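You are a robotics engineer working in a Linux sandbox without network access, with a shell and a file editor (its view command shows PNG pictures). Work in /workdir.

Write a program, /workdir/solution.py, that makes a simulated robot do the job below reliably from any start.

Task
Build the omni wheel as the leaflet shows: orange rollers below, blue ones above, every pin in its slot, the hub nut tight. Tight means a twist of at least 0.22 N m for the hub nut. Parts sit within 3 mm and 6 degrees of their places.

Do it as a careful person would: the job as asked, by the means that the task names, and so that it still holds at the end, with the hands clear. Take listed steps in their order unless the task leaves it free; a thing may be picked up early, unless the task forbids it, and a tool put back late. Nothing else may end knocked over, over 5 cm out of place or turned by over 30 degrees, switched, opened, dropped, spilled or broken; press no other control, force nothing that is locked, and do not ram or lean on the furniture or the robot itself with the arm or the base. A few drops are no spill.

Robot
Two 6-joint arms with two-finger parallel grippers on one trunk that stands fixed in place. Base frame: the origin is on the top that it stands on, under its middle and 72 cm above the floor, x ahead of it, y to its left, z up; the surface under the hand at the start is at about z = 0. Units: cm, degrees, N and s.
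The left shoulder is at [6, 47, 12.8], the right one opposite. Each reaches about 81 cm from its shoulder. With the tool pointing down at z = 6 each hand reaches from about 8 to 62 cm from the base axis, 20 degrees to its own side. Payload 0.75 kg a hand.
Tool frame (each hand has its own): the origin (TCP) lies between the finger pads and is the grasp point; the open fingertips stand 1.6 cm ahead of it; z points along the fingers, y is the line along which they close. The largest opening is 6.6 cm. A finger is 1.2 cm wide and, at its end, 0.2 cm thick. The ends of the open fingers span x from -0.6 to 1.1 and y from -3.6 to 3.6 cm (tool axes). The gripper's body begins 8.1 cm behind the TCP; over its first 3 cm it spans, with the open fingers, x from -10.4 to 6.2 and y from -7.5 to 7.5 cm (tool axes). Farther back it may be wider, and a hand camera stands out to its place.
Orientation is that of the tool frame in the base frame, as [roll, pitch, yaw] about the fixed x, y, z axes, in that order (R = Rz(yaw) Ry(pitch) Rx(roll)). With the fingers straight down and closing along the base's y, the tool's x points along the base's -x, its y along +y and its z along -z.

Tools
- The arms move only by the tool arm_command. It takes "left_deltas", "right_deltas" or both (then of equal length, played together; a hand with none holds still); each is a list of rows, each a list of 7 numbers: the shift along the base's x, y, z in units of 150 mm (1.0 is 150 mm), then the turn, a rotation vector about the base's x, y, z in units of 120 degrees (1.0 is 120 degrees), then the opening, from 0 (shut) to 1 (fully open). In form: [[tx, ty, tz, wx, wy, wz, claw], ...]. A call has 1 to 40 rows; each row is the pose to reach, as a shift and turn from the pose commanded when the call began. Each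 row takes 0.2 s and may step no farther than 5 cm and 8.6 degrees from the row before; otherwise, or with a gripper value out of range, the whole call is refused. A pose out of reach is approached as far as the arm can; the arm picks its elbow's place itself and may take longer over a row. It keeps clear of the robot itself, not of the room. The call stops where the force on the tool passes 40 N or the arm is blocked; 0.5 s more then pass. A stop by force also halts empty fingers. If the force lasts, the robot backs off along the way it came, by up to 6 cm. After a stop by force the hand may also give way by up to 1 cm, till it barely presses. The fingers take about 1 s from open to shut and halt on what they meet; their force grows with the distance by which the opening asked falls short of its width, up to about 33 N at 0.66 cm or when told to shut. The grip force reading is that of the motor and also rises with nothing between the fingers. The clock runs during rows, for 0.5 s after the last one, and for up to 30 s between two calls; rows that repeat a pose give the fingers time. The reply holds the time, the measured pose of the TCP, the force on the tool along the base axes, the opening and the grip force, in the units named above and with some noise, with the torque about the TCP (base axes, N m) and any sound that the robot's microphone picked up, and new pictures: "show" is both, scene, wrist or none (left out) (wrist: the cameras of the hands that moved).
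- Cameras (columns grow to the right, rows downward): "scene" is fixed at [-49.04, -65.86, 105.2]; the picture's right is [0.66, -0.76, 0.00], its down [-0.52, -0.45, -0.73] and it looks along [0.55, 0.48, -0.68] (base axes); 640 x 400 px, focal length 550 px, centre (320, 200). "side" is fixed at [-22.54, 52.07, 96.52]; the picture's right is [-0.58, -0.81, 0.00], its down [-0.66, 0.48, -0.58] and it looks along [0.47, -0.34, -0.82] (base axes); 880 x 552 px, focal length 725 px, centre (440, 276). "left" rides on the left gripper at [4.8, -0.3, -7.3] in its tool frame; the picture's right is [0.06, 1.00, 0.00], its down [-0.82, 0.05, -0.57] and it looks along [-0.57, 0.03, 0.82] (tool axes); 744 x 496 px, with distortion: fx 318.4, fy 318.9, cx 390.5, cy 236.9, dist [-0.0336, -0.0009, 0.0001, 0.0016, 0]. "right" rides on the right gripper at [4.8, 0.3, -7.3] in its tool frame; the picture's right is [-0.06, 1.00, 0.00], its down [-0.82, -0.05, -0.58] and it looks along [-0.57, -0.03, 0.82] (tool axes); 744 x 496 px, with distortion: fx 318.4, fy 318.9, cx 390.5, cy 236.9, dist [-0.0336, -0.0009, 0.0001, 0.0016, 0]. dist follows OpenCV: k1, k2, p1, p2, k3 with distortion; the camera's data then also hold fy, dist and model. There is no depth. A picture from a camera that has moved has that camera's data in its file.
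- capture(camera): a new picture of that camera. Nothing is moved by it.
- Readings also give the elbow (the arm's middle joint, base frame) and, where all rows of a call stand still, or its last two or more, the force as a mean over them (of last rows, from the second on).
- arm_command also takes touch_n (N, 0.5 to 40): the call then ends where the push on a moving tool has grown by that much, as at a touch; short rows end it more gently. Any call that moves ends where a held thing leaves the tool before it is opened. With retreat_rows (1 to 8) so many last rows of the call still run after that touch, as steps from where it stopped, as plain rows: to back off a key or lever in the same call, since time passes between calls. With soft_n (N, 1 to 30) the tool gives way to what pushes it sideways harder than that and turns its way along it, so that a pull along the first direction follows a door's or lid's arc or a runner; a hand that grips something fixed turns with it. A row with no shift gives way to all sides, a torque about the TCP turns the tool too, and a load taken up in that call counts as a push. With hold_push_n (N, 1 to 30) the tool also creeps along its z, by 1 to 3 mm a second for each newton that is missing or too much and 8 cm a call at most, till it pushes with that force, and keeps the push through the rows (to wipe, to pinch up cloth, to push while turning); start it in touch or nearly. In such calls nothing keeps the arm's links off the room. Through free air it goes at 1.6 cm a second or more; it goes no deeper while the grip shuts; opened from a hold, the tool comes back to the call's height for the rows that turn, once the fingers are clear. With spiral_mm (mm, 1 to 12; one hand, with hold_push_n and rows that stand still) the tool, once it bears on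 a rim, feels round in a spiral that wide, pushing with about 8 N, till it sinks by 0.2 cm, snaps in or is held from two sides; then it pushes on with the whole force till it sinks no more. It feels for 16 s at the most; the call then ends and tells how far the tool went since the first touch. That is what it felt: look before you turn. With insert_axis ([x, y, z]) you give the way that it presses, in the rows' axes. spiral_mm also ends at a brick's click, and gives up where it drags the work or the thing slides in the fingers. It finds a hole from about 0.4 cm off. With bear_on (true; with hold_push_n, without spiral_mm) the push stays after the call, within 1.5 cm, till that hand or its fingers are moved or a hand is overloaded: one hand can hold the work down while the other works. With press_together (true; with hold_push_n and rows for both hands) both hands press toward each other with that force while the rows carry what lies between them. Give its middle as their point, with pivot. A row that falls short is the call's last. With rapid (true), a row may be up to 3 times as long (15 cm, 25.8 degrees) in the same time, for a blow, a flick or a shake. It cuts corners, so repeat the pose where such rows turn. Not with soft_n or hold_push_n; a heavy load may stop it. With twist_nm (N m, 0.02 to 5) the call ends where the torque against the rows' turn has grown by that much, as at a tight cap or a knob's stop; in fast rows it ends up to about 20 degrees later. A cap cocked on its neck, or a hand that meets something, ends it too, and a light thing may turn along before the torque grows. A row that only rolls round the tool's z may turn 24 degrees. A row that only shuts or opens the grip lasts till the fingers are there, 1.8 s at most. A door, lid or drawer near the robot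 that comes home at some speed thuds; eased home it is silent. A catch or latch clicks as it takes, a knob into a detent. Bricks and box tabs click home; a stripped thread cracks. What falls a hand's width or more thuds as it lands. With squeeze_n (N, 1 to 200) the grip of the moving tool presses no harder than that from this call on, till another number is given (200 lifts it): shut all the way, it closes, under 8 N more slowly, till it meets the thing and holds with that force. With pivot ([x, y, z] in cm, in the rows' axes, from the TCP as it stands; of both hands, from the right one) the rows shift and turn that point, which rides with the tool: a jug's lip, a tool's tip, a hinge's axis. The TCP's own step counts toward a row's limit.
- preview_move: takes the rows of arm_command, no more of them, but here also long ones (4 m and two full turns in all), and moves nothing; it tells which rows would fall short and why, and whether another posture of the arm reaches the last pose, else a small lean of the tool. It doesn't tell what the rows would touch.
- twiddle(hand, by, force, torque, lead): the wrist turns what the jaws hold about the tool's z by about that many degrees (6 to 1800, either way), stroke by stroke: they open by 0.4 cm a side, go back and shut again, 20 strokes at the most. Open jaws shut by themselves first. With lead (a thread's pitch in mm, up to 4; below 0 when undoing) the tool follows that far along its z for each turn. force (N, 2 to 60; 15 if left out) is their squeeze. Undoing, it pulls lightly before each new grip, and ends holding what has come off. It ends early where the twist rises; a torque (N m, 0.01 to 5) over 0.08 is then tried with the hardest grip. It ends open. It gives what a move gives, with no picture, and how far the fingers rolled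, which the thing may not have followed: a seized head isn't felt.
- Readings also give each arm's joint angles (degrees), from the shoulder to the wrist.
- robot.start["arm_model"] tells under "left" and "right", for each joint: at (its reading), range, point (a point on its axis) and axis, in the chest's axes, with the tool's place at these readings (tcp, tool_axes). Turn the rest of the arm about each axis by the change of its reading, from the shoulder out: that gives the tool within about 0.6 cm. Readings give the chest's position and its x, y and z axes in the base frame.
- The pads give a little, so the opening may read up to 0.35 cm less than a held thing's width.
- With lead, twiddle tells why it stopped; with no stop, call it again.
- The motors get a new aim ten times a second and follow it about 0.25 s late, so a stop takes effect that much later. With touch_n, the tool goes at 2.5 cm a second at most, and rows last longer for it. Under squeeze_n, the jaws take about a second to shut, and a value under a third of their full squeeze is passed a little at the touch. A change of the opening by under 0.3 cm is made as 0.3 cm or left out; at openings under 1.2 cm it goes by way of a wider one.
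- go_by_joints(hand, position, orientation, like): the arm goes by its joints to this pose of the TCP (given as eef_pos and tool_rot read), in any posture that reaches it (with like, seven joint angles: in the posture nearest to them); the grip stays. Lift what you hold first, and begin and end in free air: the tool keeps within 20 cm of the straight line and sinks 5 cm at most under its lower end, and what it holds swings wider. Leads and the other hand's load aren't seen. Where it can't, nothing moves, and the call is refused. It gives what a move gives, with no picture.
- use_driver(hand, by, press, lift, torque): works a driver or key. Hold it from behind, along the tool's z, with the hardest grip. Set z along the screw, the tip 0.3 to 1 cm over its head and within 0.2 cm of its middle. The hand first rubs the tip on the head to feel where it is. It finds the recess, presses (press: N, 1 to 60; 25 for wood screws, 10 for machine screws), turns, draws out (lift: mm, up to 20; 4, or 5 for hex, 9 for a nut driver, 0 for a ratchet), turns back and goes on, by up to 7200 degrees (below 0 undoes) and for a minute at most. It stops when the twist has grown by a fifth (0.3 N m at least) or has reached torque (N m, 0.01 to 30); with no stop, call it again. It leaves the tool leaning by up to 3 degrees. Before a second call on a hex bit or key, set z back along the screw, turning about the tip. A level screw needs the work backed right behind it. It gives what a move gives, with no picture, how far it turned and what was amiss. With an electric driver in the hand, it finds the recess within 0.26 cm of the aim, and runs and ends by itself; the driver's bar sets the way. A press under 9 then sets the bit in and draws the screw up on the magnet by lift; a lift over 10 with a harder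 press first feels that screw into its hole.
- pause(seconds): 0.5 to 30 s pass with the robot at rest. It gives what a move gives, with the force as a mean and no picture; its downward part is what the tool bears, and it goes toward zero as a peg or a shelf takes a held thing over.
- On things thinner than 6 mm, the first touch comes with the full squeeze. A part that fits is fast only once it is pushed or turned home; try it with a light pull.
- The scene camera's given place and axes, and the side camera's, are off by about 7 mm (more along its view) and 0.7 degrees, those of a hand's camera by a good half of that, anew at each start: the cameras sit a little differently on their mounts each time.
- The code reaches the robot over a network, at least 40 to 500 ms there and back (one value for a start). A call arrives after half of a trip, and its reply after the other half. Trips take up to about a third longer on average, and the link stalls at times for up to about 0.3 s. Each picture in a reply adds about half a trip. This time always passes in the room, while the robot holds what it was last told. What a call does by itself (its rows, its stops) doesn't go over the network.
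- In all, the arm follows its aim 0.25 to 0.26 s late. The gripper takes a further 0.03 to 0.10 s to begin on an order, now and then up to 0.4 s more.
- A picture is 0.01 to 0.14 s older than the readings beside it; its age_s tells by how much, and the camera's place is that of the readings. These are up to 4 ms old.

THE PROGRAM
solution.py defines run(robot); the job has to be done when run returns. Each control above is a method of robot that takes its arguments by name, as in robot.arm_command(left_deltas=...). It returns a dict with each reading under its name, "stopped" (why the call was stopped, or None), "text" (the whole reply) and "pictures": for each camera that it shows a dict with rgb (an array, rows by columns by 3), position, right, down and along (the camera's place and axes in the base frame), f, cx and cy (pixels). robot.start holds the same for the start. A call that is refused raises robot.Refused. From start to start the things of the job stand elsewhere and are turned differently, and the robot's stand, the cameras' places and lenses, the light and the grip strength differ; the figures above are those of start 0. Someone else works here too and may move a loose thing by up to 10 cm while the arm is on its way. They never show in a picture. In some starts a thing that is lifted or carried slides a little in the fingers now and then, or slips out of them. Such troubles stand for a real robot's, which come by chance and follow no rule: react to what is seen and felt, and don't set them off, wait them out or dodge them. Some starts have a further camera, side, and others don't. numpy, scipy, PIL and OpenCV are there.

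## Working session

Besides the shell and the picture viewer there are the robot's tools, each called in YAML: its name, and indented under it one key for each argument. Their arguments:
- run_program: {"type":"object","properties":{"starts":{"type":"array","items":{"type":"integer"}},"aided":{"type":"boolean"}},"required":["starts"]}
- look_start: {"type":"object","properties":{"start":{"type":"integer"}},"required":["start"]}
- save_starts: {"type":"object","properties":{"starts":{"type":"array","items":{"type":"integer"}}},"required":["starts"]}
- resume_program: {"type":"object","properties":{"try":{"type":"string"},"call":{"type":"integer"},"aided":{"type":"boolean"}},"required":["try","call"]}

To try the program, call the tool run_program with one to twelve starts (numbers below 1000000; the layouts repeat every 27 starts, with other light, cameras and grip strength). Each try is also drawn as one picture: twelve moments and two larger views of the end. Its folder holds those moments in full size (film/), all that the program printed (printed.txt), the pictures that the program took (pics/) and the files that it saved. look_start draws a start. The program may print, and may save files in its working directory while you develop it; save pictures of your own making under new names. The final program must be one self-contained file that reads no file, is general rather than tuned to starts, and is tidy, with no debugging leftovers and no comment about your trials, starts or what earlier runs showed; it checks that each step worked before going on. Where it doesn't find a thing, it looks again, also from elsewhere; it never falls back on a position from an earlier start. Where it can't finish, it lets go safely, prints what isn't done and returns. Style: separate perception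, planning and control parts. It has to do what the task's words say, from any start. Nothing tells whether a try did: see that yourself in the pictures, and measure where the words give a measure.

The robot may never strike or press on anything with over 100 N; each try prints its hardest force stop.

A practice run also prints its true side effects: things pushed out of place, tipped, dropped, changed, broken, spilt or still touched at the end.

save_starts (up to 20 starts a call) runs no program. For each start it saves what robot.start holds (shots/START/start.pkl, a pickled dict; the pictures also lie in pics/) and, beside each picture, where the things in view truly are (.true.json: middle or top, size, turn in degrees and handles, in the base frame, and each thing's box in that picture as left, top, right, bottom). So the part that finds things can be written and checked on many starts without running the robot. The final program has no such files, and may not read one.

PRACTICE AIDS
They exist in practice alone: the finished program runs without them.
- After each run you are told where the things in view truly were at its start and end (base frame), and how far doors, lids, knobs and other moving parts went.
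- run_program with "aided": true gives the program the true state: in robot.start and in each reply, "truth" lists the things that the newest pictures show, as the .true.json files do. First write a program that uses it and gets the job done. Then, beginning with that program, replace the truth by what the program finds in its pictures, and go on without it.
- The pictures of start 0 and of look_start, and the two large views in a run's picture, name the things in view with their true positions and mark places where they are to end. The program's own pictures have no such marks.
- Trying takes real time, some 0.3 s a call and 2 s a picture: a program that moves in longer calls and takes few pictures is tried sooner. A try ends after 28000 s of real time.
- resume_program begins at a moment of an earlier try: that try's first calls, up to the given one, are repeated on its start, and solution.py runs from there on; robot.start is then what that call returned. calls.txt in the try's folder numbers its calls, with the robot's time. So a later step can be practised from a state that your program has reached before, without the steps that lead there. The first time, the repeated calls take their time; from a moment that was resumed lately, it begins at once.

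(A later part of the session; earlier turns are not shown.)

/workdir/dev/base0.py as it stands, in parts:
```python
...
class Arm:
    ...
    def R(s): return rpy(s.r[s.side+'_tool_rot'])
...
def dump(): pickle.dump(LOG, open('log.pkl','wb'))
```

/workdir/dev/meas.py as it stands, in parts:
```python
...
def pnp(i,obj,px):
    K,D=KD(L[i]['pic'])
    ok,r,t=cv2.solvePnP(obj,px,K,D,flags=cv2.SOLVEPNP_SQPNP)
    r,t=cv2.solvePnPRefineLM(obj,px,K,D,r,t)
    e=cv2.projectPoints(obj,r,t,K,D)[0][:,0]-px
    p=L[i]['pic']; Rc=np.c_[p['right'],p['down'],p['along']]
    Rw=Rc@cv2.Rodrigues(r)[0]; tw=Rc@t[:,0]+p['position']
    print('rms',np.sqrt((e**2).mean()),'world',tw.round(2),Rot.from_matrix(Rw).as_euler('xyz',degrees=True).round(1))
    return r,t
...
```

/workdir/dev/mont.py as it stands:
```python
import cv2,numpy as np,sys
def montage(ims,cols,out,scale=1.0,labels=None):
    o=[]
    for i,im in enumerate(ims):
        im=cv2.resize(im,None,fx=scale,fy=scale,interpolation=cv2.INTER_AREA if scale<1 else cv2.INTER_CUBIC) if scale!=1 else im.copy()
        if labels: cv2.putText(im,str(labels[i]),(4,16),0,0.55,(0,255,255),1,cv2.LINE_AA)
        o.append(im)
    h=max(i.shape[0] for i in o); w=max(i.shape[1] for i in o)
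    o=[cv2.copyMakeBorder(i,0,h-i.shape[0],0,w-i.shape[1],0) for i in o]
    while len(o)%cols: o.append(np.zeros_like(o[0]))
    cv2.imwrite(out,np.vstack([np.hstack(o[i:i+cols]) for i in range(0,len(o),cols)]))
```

run_program:
  starts: [0]
  aided: true

```text
start 0: the program ran to its end; ended at 44 s after 29 calls; force stops 0; side effects: none; picture: runs/005_start0/film.png
truly, at the start (base frame, cm): wheel hub middle [30.4, 8.0, 4.0], turned -170.0 degrees; middle plate middle [40.2, 53.3, 2.2], turned -69.0 degrees; cover plate middle [22.5, -36.1, 1.1], turned -20.0 degrees; roller middle [47.4, 4.0, 1.1], turned 135.0 degrees; roller middle [19.7, 20.3, 1.1], turned -154.0 degrees; roller middle [14.3, 8.4, 1.1], turned 82.0 degrees; roller middle [47.5, 14.0, 1.1], turned 16.0 degrees; roller middle [45.9, 26.7, 1.1], turned 135.0 degrees; roller middle [5.4, 31.8, 1.1], turned -58.0 degrees; roller middle [44.6, -2.6, 1.1], turned 38.0 degrees; roller middle [26.5, 18.9, 1.3], turned -10.0 degrees; roller middle [37.7, -5.9, 1.7], turned -95.0 degrees; roller middle [18.1, -9.5, 1.1], turned 6.0 degrees; roller middle [14.5, 0.9, 1.1], turned -55.0 degrees; roller middle [35.9, -23.5, 1.1], turned 162.0 degrees; hub nut middle [12.4, -16.0, 0.8], turned 50.0 degrees
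truly, at the end (base frame, cm): wheel hub middle [30.4, 8.0, 4.0], turned -170.0 degrees; middle plate middle [40.2, 53.3, 2.2], turned -69.0 degrees; cover plate middle [22.5, -36.1, 1.1], turned -20.0 degrees; roller middle [47.4, 4.0, 1.1], turned 135.0 degrees; roller middle [19.7, 20.3, 1.1], turned -154.0 degrees; roller middle [14.3, 8.4, 1.1], turned 82.0 degrees; roller middle [47.5, 14.0, 1.1], turned 16.0 degrees; roller middle [45.9, 26.7, 1.1], turned 135.0 degrees; roller middle [5.4, 31.8, 1.1], turned -58.0 degrees; roller middle [44.6, -2.6, 1.1], turned 38.0 degrees; roller middle [26.5, 18.9, 1.3], turned -10.0 degrees; roller middle [37.7, -5.9, 1.7], turned -95.0 degrees; roller middle [18.1, -9.5, 1.1], turned 6.0 degrees; roller middle [14.5, 0.9, 1.1], turned -55.0 degrees; roller middle [35.9, -23.5, 1.1], turned 162.0 degrees; hub nut middle [12.4, -16.0, 0.8], turned 50.0 degrees
.  12.] err [-0.14  0.08  0.69] [ 0.7 -0.7 -0.4] F [-0.5, -0.4, 2.9] J [6.8, 12.1, 0.0, 97.4, 3.7, 94.6, 6.5] op 6.59 None
right t 4.3 cmd [ 38. -42.  12.] err [-0.15  0.    0.55] [ 0.7 -0.5 -0.4] F [-2.1, 0.4, 1.8] J [6.7, 12.2, 0.0, 97.5, 3.7, 94.6, 6.4] op 6.59 None
right t 6.8 cmd [ 38. -42.  12.] err [-0.17  0.01  0.5 ] [ 0.7 -0.3 -0.4] F [-3.7, -0.6, -0.2] J [6.7, 12.4, 0.0, 97.5, 3.7, 94.7, 6.4] op 5.0 None
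right t 9.2 cmd [ 38. -42.  12.] err [-0.14 -0.02  0.45] [ 0.7 -0.4 -0.5] F [2.8, 1.0, 3.2] J [6.6, 12.4, 0.0, 97.5, 3.6, 94.5, 6.4] op 3.29 None
right t 11.7 cmd [ 38. -42.  12.] err [-0.15 -0.1   0.43] [ 0.8 -0.3 -0.5] F [-1.8, 0.6, 1.4] J [6.5, 12.4, 0.0, 97.6, 3.7, 94.5, 6.3] op 2.29 None
right t 14.2 cmd [ 38. -42.  12.] err [-0.16 -0.11  0.4 ] [ 0.8 -0.3 -0.5] F [1.0, 1.0, 2.1] J [6.5, 12.4, 0.0, 97.6, 3.7, 94.5, 6.3] op 1.29 None
right t 16.6 cmd [ 38. -42.  12.] err [-0.17 -0.11  0.38] [ 0.8 -0.3 -0.5] F [-0.9, 0.0, 1.6] J [6.5, 12.5, 0.0, 97.6, 3.7, 94.5, 6.3] op 0.0 None
right t 19.6 cmd [ 38. -42.  12.] err [-0.15 -0.09  0.37] [ 0.8 -0.2 -0.5] F [-1.9, -0.4, -0.5] J [6.5, 12.5, 0.0, 97.6, 3.6, 94.4, 6.3] op 6.59 None
right t 21.9 cmd [ 30. -20.  28.] err [-0.15 -0.4   0.24] [ 0.4 -0.  -0.2] F [-6.7, -7.6, -6.7] J [47.9, 0.3, 0.0, 79.2, 0.3, 100.2, 48.1] op 6.59 None
left t 23.1 cmd [30. 20. 28.] err [ 0.48 -0.48 -0.5 ] [ 0.7  0.5 -0.1] F [7.2, -8.5, 3.5] J [48.3, 3.0, 0.0, 77.4, -0.1, 100.5, 48.2] op 6.59 None
right t 26.1 cmd [30. -7. 26.] err [-0.02 -0.28  0.18] [-0.2  1.4 -0.3] F [-8.4, -12.9, -9.1] J [58.4, 24.7, 0.0, 48.8, 1.2, 107.4, -31.0] op 6.59 None
left t 29.4 cmd [30. 14. 28.] err [0.01 0.03 0.79] [-0.5  0.1 -0.1] F [-0.9, -1.0, 2.5] J [36.1, -11.5, 0.0, 105.1, 45.8, 60.5, -68.1] op 6.59 None
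right t 32.6 cmd [30. -7. 26.] err [ 0.11  0.08 -0.59] [-0.6  0.4  0.2] F [3.0, 3.6, 1.9] J [59.0, 25.0, 0.0, 49.8, 0.0, 106.0, 58.7] op 6.59 None
right t 35.5 cmd [30. -7. 26.] err [ 0.09  0.09 -0.59] [-0.6  0.3  0.1] F [-0.7, -2.3, -3.0] J [59.0, 24.9, 0.0, 49.8, 0.0, 105.9, 58.8] op 2.33 None
right t 37.5 cmd [30. -7. 26.] err [ 0.03  0.08 -0.6 ] [-0.3  0.8 -0.4] F [3.0, 5.1, 1.7] J [58.8, 24.9, 0.0, 49.9, 0.7, 106.0, 14.3] op 2.33 None
right t 39.5 cmd [30. -7. 26.] err [-0.17 -0.12 -0.14] [-0.4  1.4 -0.2] F [-7.5, -11.5, -9.4] J [58.7, 24.9, 0.0, 49.0, 1.0, 107.3, -30.8] op 2.33 None
right t 43.8 cmd [30. -9. 26.] err [ 0.12  0.37 -1.17] [-1.9  0.1  0.4] F [4.2, 9.5, 1.7] J [58.2, 21.6, 0.0, 56.4, -0.9, 103.7, 102.7] op 2.33 None
```

View /workdir/tmp/a.jpg

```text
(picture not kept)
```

```bash
cd /workdir; python3 -c "
import sys; sys.path.insert(0,'dev')
from mont import *
import pickle
L=pickle.load(open('runs/005_start0/log.pkl','rb'))
def g(im,gam): return (255*(im/255.)**gam).astype(np.uint8)
ims=[g(np.ascontiguousarray(l['pic']['rgb'][::-1,::-1,::-1]),0.55) for l in L]
montage([ims[i] for i in (0,2,3,5)],2,'tmp/a.jpg',1.25)
montage([i[0:400,200:520] for i in ims[6:12]],3,'tmp/b.jpg',1.8)
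"
```

```text
(no output)
```

View /workdir/tmp/a.jpg

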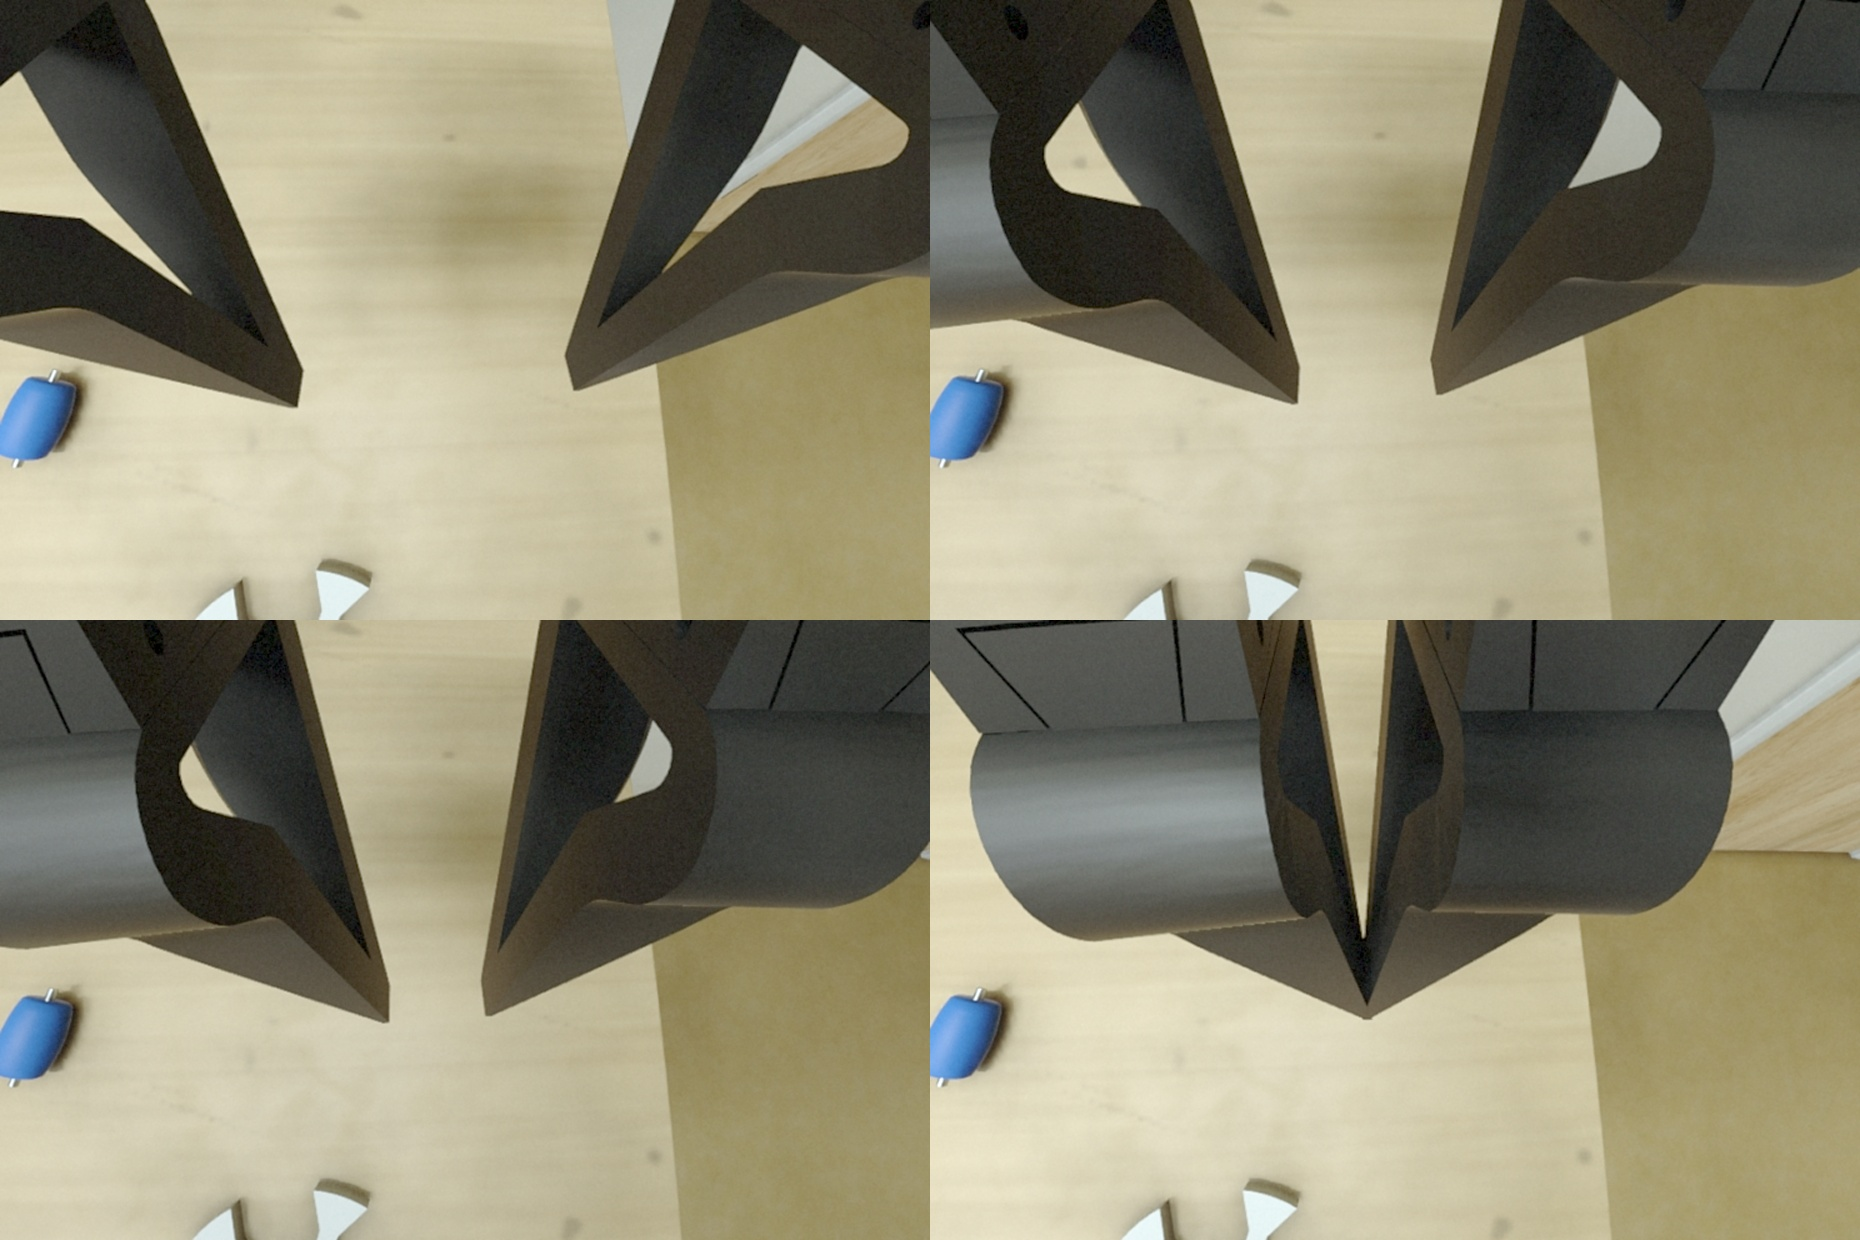

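View /workdir/tmp/b.jpg

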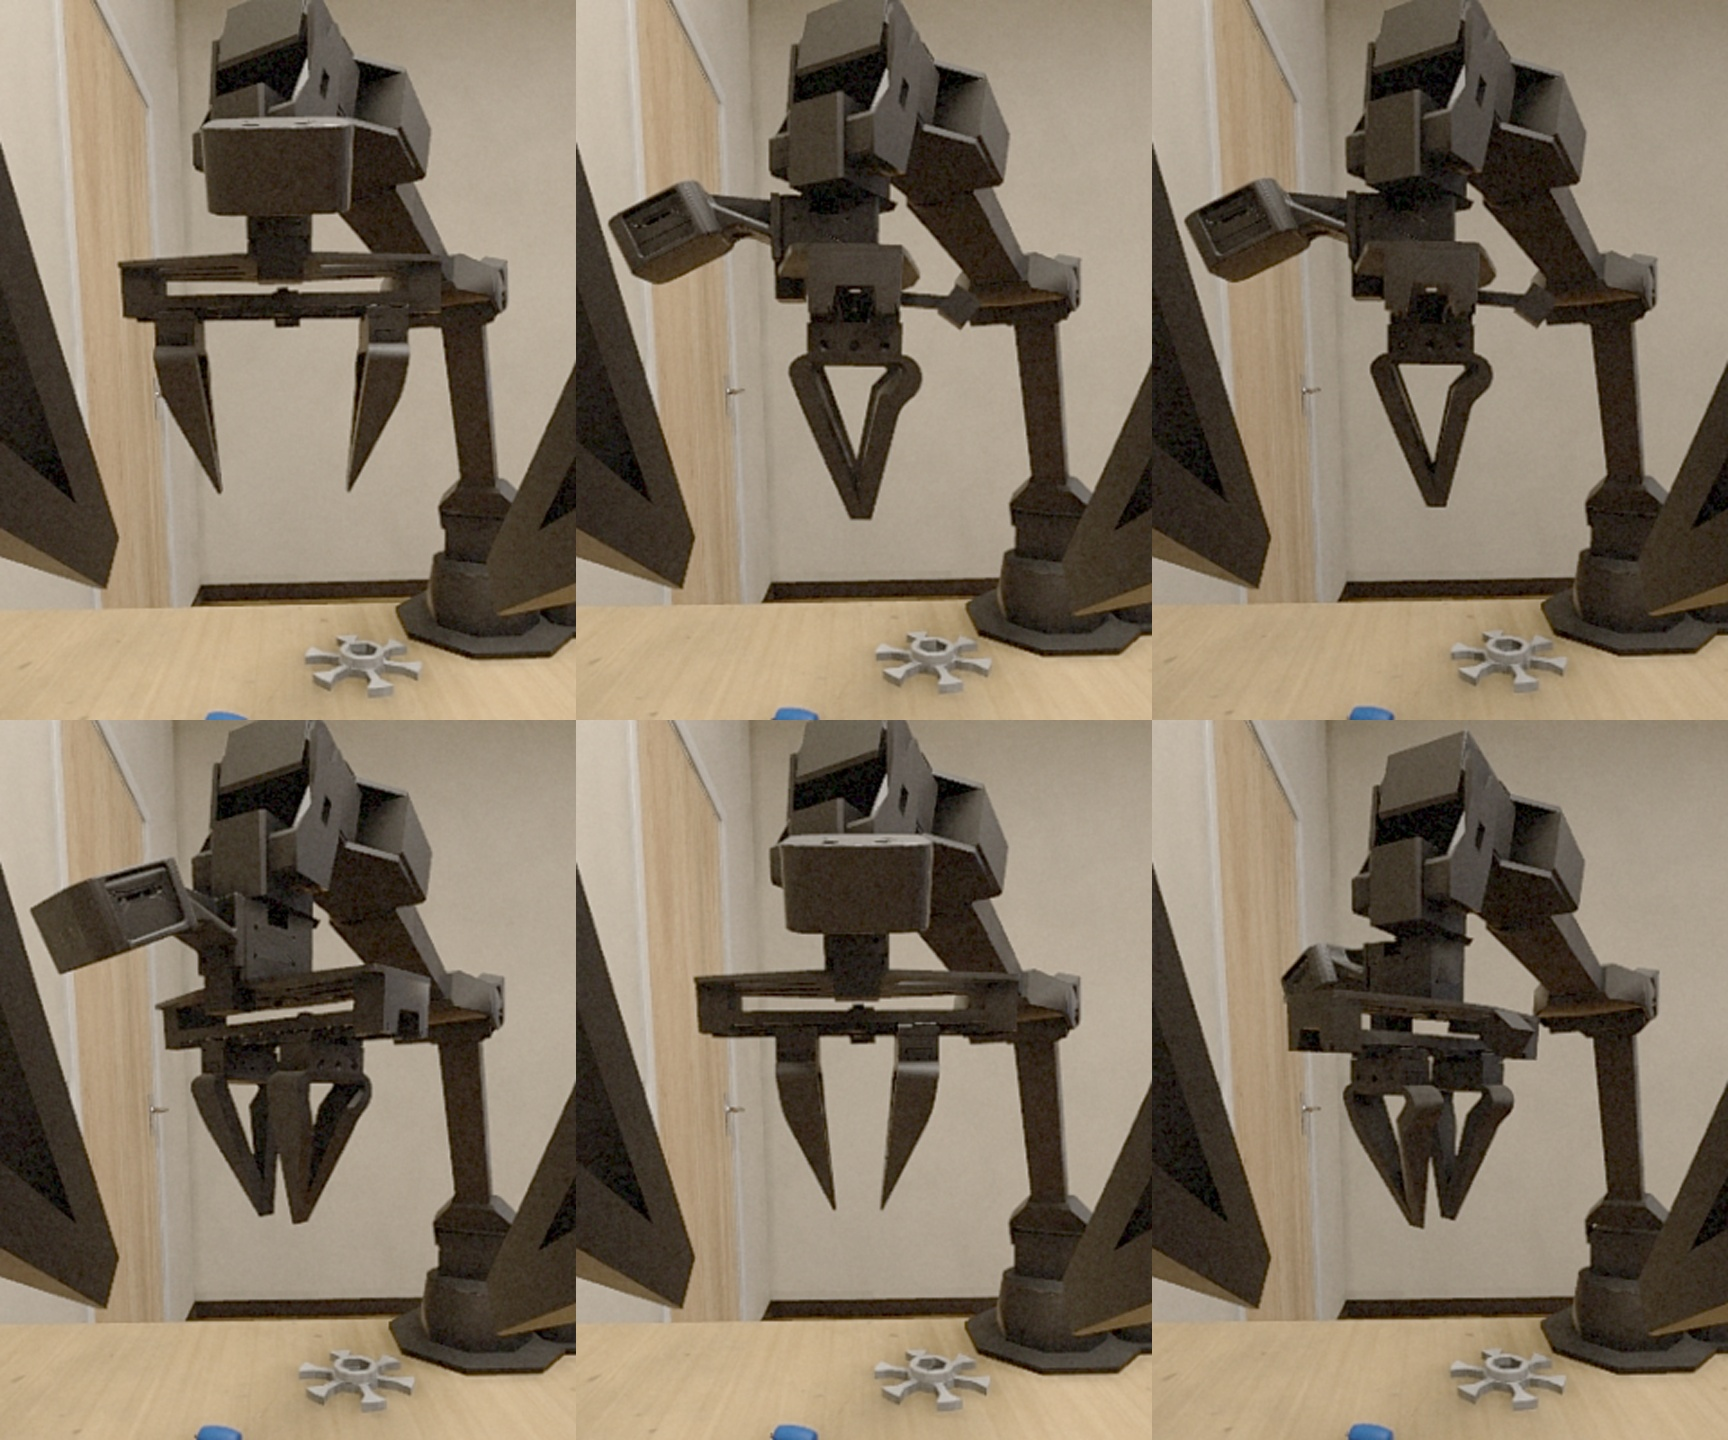

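```bash
cd /workdir; mkdir -p src; cat > src/10_geometry.py <<'EOF'
# ============================================================================
# Geometry: poses are 4 x 4 matrices, lengths cm, angles degrees
# ============================================================================

def turn(axis, angle):
    """Pose that turns by the angle about 'x', 'y' or 'z'."""
    c, s = math.cos(math.radians(angle)), math.sin(math.radians(angle))
    i, j = {"x": (1, 2), "y": (2, 0), "z": (0, 1)}[axis]
    T = np.eye(4)
    T[i, i], T[i, j], T[j, i], T[j, j] = c, -s, s, c
    return T


def shift(x, y=None, z=None):
    T = np.eye(4)
    T[:3, 3] = x if y is None else (x, y, z)
    return T


def pose(rotation, position):
    T = np.eye(4)
    T[:3, :3], T[:3, 3] = rotation, position
    return T


def inv(T):
    return pose(T[:3, :3].T, -T[:3, :3].T @ T[:3, 3])


def apply(T, points):
    return np.asarray(points, float) @ T[:3, :3].T + T[:3, 3]


def rotvec(R):
    return Rotation.from_matrix(R[:3, :3]).as_rotvec(degrees=True)


def from_vector(v):
    """Pose from a shift and a rotation vector."""
    return pose(Rotation.from_rotvec(v[3:], degrees=True).as_matrix(), v[:3])


def to_vector(T):
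    return np.r_[T[:3, 3], rotvec(T)]


def unit(v):
    return v / np.maximum(np.linalg.norm(v, axis=-1, keepdims=True), 1e-9)


def norm(v):
    return float(np.linalg.norm(v))


def wrap(angle, period=360.0):
    return (angle + period / 2) % period - period / 2


def heading(v):
    return math.degrees(math.atan2(v[1], v[0]))


def tilt(T):
    """Angle between a pose's z and the vertical."""
    return math.degrees(math.acos(min(1.0, abs(T[2, 2]))))


def level(T):
    """The pose with its z set upright."""
    return shift(T[:3, 3]) @ turn("z", heading(T[:3, 0]))
EOF
cat > src/20_shapes.py <<'EOF'
# ============================================================================
# Shapes of the parts: edges to look for, and convex solids that hide things
# ============================================================================

def ring(radius, z, sides=6, phase=0.0):
    a = np.radians(phase + 360.0 * np.arange(sides) / sides)
    return np.c_[radius * np.cos(a), radius * np.sin(a), np.full(sides, float(z))]


def hexagon(across_flats, z, phase):
    return ring(across_flats / math.sqrt(3), z, 6, phase)


def at_height(outline, z):
    return np.c_[np.asarray(outline, float)[:, :2], np.full(len(outline), float(z))]


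class Shape:
    """Edge samples, round surfaces and convex solids in a part's own frame."""

    def __init__(self, spacing=0.2):
        self.spacing = spacing
        self.points, self.tangents = np.zeros((0, 3)), np.zeros((0, 3))
        self.rounds = []
        self.solids = []

    def add_line(self, corners, closed=False):
        corners = np.asarray(corners, float)
        ends = np.roll(corners, -1, 0) if closed else corners[1:]
        for a, b in zip(corners, ends):
            n = max(1, round(norm(b - a) / self.spacing))
            along = (np.arange(n)[:, None] + 0.5) / n
            self.points = np.vstack([self.points, a + along * (b - a)])
            self.tangents = np.vstack([self.tangents, np.tile(unit(b - a), (n, 1))])

    def add_circle(self, radius, z, frame=np.eye(4)):
        sides = max(12, round(2 * math.pi * radius / self.spacing))
        self.add_line(apply(frame, ring(radius, z, sides)), closed=True)

    def add_solid(self, *corners):
        planes = ConvexHull(np.vstack(corners)).equations
        self.solids.append(np.unique(planes.round(5), axis=0))

    def add_prism(self, *layers):
        """A convex solid through the given polygons, with all of its edges."""
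        for layer in layers:
            self.add_line(layer, closed=True)
        for corners in zip(*layers):
            self.add_line(corners)
        self.add_solid(*layers)

    def add_round(self, profile, frame=np.eye(4)):
        """A convex body of revolution about the frame's z; the profile lists (z, radius)."""
        z, r = np.asarray(profile, float).T
        for z0, z1, r0, r1 in zip(z, z[1:], r, r[1:]):
            n = max(1, round((z1 - z0) / self.spacing))
            along = (np.arange(n) + 0.5) / n
            self.rounds.append((frame, z0 + along * (z1 - z0), r0 + along * (r1 - r0), (r1 - r0) / (z1 - z0)))
        self.add_solid(*[apply(frame, ring(radius, height, 10)) for height, radius in zip(z, r)])

    def add(self, other, T):
        self.points = np.vstack([self.points, apply(T, other.points)])
        self.tangents = np.vstack([self.tangents, other.tangents @ T[:3, :3].T])
        self.rounds += [(T @ frame, *rest) for frame, *rest in other.rounds]
        self.solids += [planes @ inv(T) for planes in other.solids]
        return self

    def edges(self, eye):
        """Edge samples and outlines of the round surfaces, as seen from a point."""
        points, tangents = [self.points], [self.tangents]
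        for frame, z, r, slope in self.rounds:
            e = apply(inv(frame), eye)
            cosine = (r + slope * (e[2] - z)) / max(math.hypot(e[0], e[1]), 1e-6)
            seen = np.abs(cosine) < 0.97
            for side in (-1, 1):
                a = math.atan2(e[1], e[0]) + side * np.arccos(cosine[seen])
                out = np.c_[np.cos(a), np.sin(a), 0 * a]
                points.append(apply(frame, out * r[seen, None] + np.outer(z[seen], (0, 0, 1))))
                tangents.append(unit(out * slope + (0, 0, 1)) @ frame[:3, :3].T)
        return np.vstack(points), np.vstack(tangents)

    def hides(self, eye, points, grow=-0.03):
        """Which points lie behind (or in) the solids, grown by a margin."""
        hidden = np.zeros(len(points), bool)
        rays = points - eye
        for planes in self.solids:
            rate = rays @ planes[:, :3].T
            room = grow - (planes[:, :3] @ eye + planes[:, 3])
            t = room / np.where(np.abs(rate) < 1e-9, 1e-9, rate)
            enter = np.where(rate < 0, t, 0.0).max(1)
            leave = np.where(rate >= 0, t, 1.0).min(1)
            hidden |= enter < np.minimum(leave, 1.0)
        return hidden


def add_star(shape, z0, z1, phase, slotted, core):
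    """Six spokes with wedge-shaped ends; the gaps between them point to phase + k * 60 degrees."""
    mirror = turn("z", 30) @ np.diag([1, -1, 1, 1]) @ turn("z", -30)
    tip = math.sqrt(D['rim'] ** 2 - D['gap'] ** 2)
    spoke = D['spoke']
    root = (core, (core / 2 + spoke) / math.cos(math.radians(30)) - 2 * spoke / math.cos(math.radians(30)))
    neck = (2 * (D['gap'] * math.cos(math.radians(30)) + spoke), D['gap'])
    half = np.array([root, neck, (tip, D['gap'])])
    arc = ring(D['rim'], 0, 60)[4:7, :2]
    outline = np.vstack([half, arc, apply(mirror, at_height(half[::-1], 0))[:, :2]])
    for k in range(6):
        T = turn("z", phase + 60 * k)
        low, high = apply(T, at_height(outline, z0)), apply(T, at_height(outline, z1))
        shape.add_line(low)
        for z in (z0, z1):
            shape.add_line(apply(T, [(core, -root[1], z), (core, root[1], z)]))
        for i in (0, 1, 2, 6, 7, 8):
            shape.add_line([low[i], high[i]])
        if slotted:
            for part in (high[:2], high[2:7], high[7:]):
                shape.add_line(part)
            for M in (T, T @ mirror):
                for x0, x1 in ((neck[0], SLOT_RADIUS - 0.35), (SLOT_RADIUS + 0.35, tip)):
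                    shape.add_line(apply(M, [(x0, D['gap'], z1 - 0.12), (x1, D['gap'], z1 - 0.12)]))
        else:
            shape.add_line(high)
        shape.add_solid(low[[0, 1, 7, 8]], high[[0, 1, 7, 8]], apply(T, [(0, 0, z0), (0, 0, z1)]))
        shape.add_solid(low[1:8], high[1:8] - (0, 0, 0.1 if slotted else 0))
    shape.add_solid(hexagon(2 * core, z0, phase + 30), hexagon(2 * core, z1, phase + 30))


SLOT_RADIUS = 5.15
D = dict(rim=6.2, gap=1.89, spoke=0.45, core=2.43, hub=1.5, post=1.8, post_z=5.4, post2=1.45, post_z2=5.7, stud=0.5, top=7.6,
         low=0.9, mid0=1.7, mid=3.0, boss=2.9, boss_z=4.05, boss2=2.6, boss_z2=4.3, bore=1.9,
         cov=0.9, cring=2.15, cbore=3.0, ctop=2.1,
         r0=1.15, r1=1.08, r2=0.88, rl=1.8, rend=0.75, pin=0.17, pinl=2.4, nut=1.95, nuth=1.6, nuthole=0.5)


def make_hub():
    s = Shape()
    add_star(s, 0, D['hub'], 0, True, D['core'])
    s.add_prism(hexagon(D['post'], D['hub'], 30), hexagon(D['post'], D['post_z'], 30), hexagon(D['post2'], D['post_z2'], 30))
    s.add_round([(D['post_z2'], D['stud']), (D['top'] - 0.1, D['stud'])])
    s.add_circle(D['stud'] - 0.08, D['top'])
    return s


def make_middle():
    s = Shape()
    add_star(s, 0, D['low'], 0, False, D['core'])
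    add_star(s, D['mid0'], D['mid'], 30, True, D['core'])
    s.add_solid(ring(D['core'] - 0.1, 0, 12), ring(D['core'] - 0.1, D['mid'], 12))
    s.add_prism(hexagon(D['boss'], D['mid'], 30), hexagon(D['boss'], D['boss_z'], 30), hexagon(D['boss2'], D['boss_z2'], 30))
    s.add_line(hexagon(D['bore'], D['boss_z2'], 30), closed=True)
    return s


def make_cover():
    s = Shape()
    add_star(s, 0, D['cov'], 30, False, D['cring'] - 0.1)
    s.add_round([(0, D['cring']), (D['ctop'], D['cring'])])
    s.add_circle(D['cring'], D['ctop'])
    s.add_line(hexagon(D['cbore'], D['ctop'], 30), closed=True)
    return s


def make_roller():
    s = Shape(0.12)
    frame = turn("y", 90)
    x = np.linspace(-1, 1, 9) * (D['rl'] - 0.1)
    s.add_round(np.c_[x, D['r0'] - (D['r0'] - D['r2']) * (x / x[-1]) ** 2], frame)
    for end in (-1, 1):
        s.add_circle(D['r2'] - 0.03, end * (D['rl'] - 0.03), frame)
        s.add_round([(z, D['pin']) for z in sorted((end * D['rl'], end * D['pinl']))], frame)
        s.add_circle(D['pin'], end * D['pinl'], frame)
    return s


def make_nut():
    s = Shape(0.15)
    s.add_round([(0, D['nut']), (D['nuth'], D['nut'])])
    s.add_circle(D['nut'], 0)
    s.add_circle(D['nut'], D['nuth'])
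    s.add_circle(D['nuthole'], D['nuth'])
    return s
EOF
cat > src/30_vision.py <<'EOF'
# ============================================================================
# Perception, part 1: pictures, and fitting a shape's edges to them
# ============================================================================

class View:
    """One picture; self.T is the camera's pose in the base frame."""

    def __init__(self, picture, T=None):
        self.rgb = picture["rgb"]
        self.size = np.array(self.rgb.shape[1::-1])
        self.f = np.array([picture["f"], picture.get("fy", picture["f"])])
        self.centre = np.array([picture["cx"], picture["cy"]])
        self.dist = np.array(picture.get("dist", np.zeros(5)), float)
        axes = np.c_[picture["right"], picture["down"], picture["along"]]
        self.T = pose(Rotation.from_matrix(axes).as_matrix(), picture["position"]) if T is None else T
        self.blockers = []
        self.tones = np.sqrt(cv2.GaussianBlur(self.rgb.astype(np.float32), (0, 0), 0.6) + 6.0)

    @property
    def eye(self):
        return self.T[:3, 3]

    def pixels(self, points):
        """Pixels of base-frame points, and whether they are in the picture."""
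        p = apply(inv(self.T), points)
        x, y = (p[..., :2] / np.maximum(p[..., 2:], 1e-3)).T
        k1, k2, p1, p2, _ = self.dist
        r2 = np.minimum(x * x + y * y, 4.0)
        gain = 1 + k1 * r2 + k2 * r2 * r2
        bent = np.stack([x * gain + 2 * p1 * x * y + p2 * (r2 + 2 * x * x),
                         y * gain + p1 * (r2 + 2 * y * y) + 2 * p2 * x * y]).T
        uv = bent * self.f + self.centre
        return uv, (p[..., 2] > 0.5) & (uv > 3).all(-1) & (uv < self.size - 4).all(-1)

    def rays(self, uv):
        K = np.array([[self.f[0], 0, self.centre[0]], [0, self.f[1], self.centre[1]], [0, 0, 1]])
        xy = cv2.undistortPoints(np.asarray(uv, float).reshape(-1, 1, 2), K, self.dist)[:, 0]
        return unit(np.c_[xy, np.ones(len(xy))] @ self.T[:3, :3].T)

    def on_plane(self, uv, z):
        rays = self.rays(uv)
        return self.eye + rays * ((z - self.eye[2]) / np.minimum(rays[:, 2:], -1e-3))

    def sample(self, image, uv):
        uv = np.asarray(uv, np.float32)
        flat = uv.reshape(-1, 2)
        flat = np.pad(flat, ((0, -len(flat) % 1024), (0, 0))).reshape(-1, 1024, 2)
        values = cv2.remap(image, flat, None, cv2.INTER_LINEAR, borderMode=cv2.BORDER_REPLICATE)
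        return values.reshape(-1, *image.shape[2:])[:uv.size // 2].reshape(uv.shape[:-1] + image.shape[2:])

    def sees(self, points, others=()):
        """Which base-frame points are in the picture and not behind a known thing."""
        seen = self.pixels(points)[1]
        for shape, T in [*self.blockers, *others]:
            back = inv(T)
            seen[seen] = ~shape.hides(apply(back, self.eye), apply(back, points[seen]), grow=0.08)
        return seen


def visible_edges(view, shape, T, others=()):
    eye = apply(inv(T), view.eye)
    points, tangents = shape.edges(eye)
    keep = np.linalg.norm(np.cross(tangents, unit(points - eye)), axis=1) > 0.3
    keep[keep] = view.sees(apply(T, points[keep]), others)
    keep[keep] = ~shape.hides(eye, points[keep])
    return points[keep], tangents[keep]


def edge_normals(view, T, points, tangents):
    uv = view.pixels(apply(T, points))[0]
    along = unit(view.pixels(apply(T, points + 0.02 * tangents))[0] - uv)
    return uv, along[:, ::-1] * (1, -1)


def edge_candidates(view, uv, normals, reach):
    """For each sample, the offsets (px) and strengths of the picture's edges along its normal."""
    steps = np.arange(-reach - 1.5, reach + 1.6, 1.0)
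    sideways = normals[:, ::-1] * (1, -1)
    line = uv[:, None] + steps[:, None] * normals[:, None]
    profile = sum(view.sample(view.tones, line + k * sideways[:, None]) for k in (-1.3, 0, 1.3)) / 3
    slope = np.linalg.norm(np.diff(profile, axis=1), axis=2)
    before, here, after = slope[:, :-2], slope[:, 1:-1], slope[:, 2:]
    peak = (here >= before) & (here > after)
    offsets = steps[1:-2] + 0.5 + 0.5 * (before - after) / np.minimum(before - 2 * here + after, -1e-6) * peak
    return offsets, peak * np.clip((here - 0.2) / 0.8, 0, 1) * (0.6 + 0.4 * np.minimum(here / 2.5, 1))


@dataclass
class Fit:
    T: np.ndarray
    support: float   # share of the expected edges that the picture has
    count: int       # number of edge samples in view


def fit_shape(view, shape, T, spread, reach=8, others=(), expected=None):
    """Pose near T at which the shape's edges lie on the picture's.

    spread holds the uncertainty of the expected pose (T, if none is given): three shifts and
    three turns, in the shape's own axes.
    """
    back = inv(T if expected is None else expected)
    stiffness = np.diag(1 / np.square(spread))
    support, points = 0.0, []
    for window in (reach, max(3, reach // 2), 3):
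        points, tangents = visible_edges(view, shape, T, others)
        if len(points) < 8:
            return Fit(T, 0.0, len(points))
        uv, normals = edge_normals(view, T, points, tangents)
        offsets, strength = edge_candidates(view, uv, normals, window)
        nudges = np.eye(6) * 1e-2
        J = np.stack([((view.pixels(apply(T @ from_vector(n), points))[0] - uv) * normals).sum(1) * 1e2
                      for n in nudges], 1)
        drift, step = to_vector(back @ T), np.zeros(6)
        for sigma in np.geomspace(max(window / 2, 1), max(window / 5, 0.7), 6):
            miss = offsets - (J @ step)[:, None]
            w = strength * np.exp(-0.5 * (miss / sigma) ** 2)
            w /= w.sum(1, keepdims=True) + 0.15
            gain = 0.15 / sigma ** 2
            H = gain * (J.T * w.sum(1)) @ J + stiffness
            step = np.linalg.solve(H, gain * J.T @ (w * offsets).sum(1) - stiffness @ drift)
        T = T @ from_vector(step)
        miss = offsets - (J @ step)[:, None]
        support = float((np.minimum(strength * 2, 1) * np.exp(-0.5 * (miss / 0.9) ** 2)).max(1).mean())
    return Fit(T, support, len(points))
EOF
cat > src/00_head.py <<'EOF'
import math
from dataclasses import dataclass, field

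import cv2
import numpy as np
from scipy.optimize import least_squares
from scipy.spatial import ConvexHull
from scipy.spatial.transform import Rotation


EOF
cat > dev/lib.py <<'EOF'
import glob, pickle, sys, os, json, time
sys.path.insert(0,'/workdir/dev')
from mont import montage
_src=''.join(open(f).read()+'\n\n' for f in sorted(glob.glob('/workdir/src/[0-8]*.py')))
open('/workdir/tmp/_all.py','w').write(_src)
exec(compile(_src,'/workdir/tmp/_all.py','exec'))
np.set_printoptions(suppress=True,linewidth=200,precision=2)
def overlay(view,items,scale=3,gam=0.7,crop=True,flip=True,pad=15):
    im=(255*(view.rgb[...,::-1]/255.)**gam).astype(np.uint8)
    im=cv2.resize(im,None,fx=scale,fy=scale,interpolation=cv2.INTER_CUBIC); allp=[]
    for k,it in enumerate(items):
        shape,T=it[:2]; others=it[2] if len(it)>2 else ()
        p,t=visible_edges(view,shape,T,others)
        if not len(p): continue
        uv=(view.pixels(apply(T,p))[0]+0.5)*scale-0.5; allp.append(uv)
        for u in uv: cv2.circle(im,(int(u[0]*16),int(u[1]*16)),int(16*max(0.6,scale/3)),[(0,0,255),(0,255,0),(255,0,255),(255,255,0)][k%4],-1,cv2.LINE_AA,4)
    if crop and allp:
        a=np.vstack(allp); lo=np.maximum(a.min(0)-pad*scale,0).astype(int); hi=(a.max(0)+pad*scale).astype(int)
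        im=im[lo[1]:hi[1],lo[0]:hi[0]]
    return np.ascontiguousarray(im[::-1,::-1] if flip else im)
def load(run,name='log.pkl'):
    d=sorted(glob.glob(f'/workdir/runs/{run}*'))[-1] if run else sorted(glob.glob('/workdir/runs/*'))[-1]
    return pickle.load(open(f'{d}/{name}','rb'))
EOF
cat > dev/t1.py <<'EOF'
from lib import *
L=load('003')
def search(v,shape,T0,n=40,sym=60):
    rng=np.random.default_rng(0); best=None
    for i in range(n):
        T=T0@from_vector(rng.normal(size=6)*[.7,.7,.5,2,2,3])
        f=fit_shape(v,shape,T,[1,1,1,4,4,5],reach=12)
        if best is None or f.support*f.count**.3>best.support*best.count**.3: best=f
    return fit_shape(v,shape,best.T,[1,1,1,4,4,5],reach=4)
out={}
for name,shape,T0,idx in [('hub',make_hub(),shift(30,8,.5)@turn('z',-170),range(4,9)),('mid',make_middle(),shift(40,52.5,0)@turn('z',-67),range(9,13)),('cov',make_cover(),shift(22.5,-36.1,0)@turn('z',-50),range(13,16))]:
    ims=[]
    for i in idx:
        v=View(L[i]['pic']); t=time.time(); f=search(v,shape,T0)
        print(name,i,f.T[:3,3],Rotation.from_matrix(f.T[:3,:3]).as_euler('xyz',degrees=True),round(f.support,2),f.count,(time.time()-t)/41)
        out[i]=f.T; ims.append(overlay(v,[(shape,f.T)],gam=.5))
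    montage(ims,3,f'/workdir/tmp/{name}.jpg',0.8)
pickle.dump(out,open('/workdir/tmp/poses.pkl','wb'))
EOF
python3 dev/t1.py
```

```text
hub 4 [29.21  7.95  0.01] [   0.41   -4.47 -167.49] 0.8 616 0.015793794538916613
hub 5 [29.37  7.56  1.17] [   0.94   -4.82 -168.77] 0.81 609 0.014364957809448242
hub 6 [29.51  8.42 -0.31] [  -0.03   -3.94 -166.93] 0.73 785 0.018639000450692524
hub 7 [29.74  8.49 -0.33] [  -0.1    -3.95 -166.58] 0.7 764 0.01666962809678985
hub 8 [30.12  8.67 -0.42] [   4.04   -1.52 -172.87] 0.24 751 0.017267936613501574
mid 9 [40.11 51.45 -0.48] [ -0.65  -5.19 -65.66] 0.55 1153 0.03266145543354314
mid 10 [40.09 52.12 -0.9 ] [ -2.42  -3.5  -64.87] 0.42 1141 0.03315954092072278
mid 11 [39.87 51.86 -0.43] [ -2.93  -2.82 -65.16] 0.59 1201 0.03429583223854623
mid 12 [40.29 52.97 -0.76] [ -6.86  -1.6  -64.65] 0.31 879 0.03610996502201732
cov 13 [ 21.93 -35.3    1.26] [  0.72  -1.1  -37.81] 0.24 617 0.015697409466999334
cov 14 [ 22.02 -35.86   0.63] [ -1.52  -7.01 -44.47] 0.17 654 0.014737925878385218
cov 15 [ 23.26 -36.67  -0.32] [ -6.44  -6.01 -47.79] 0.12 674 0.015026354208225158
```

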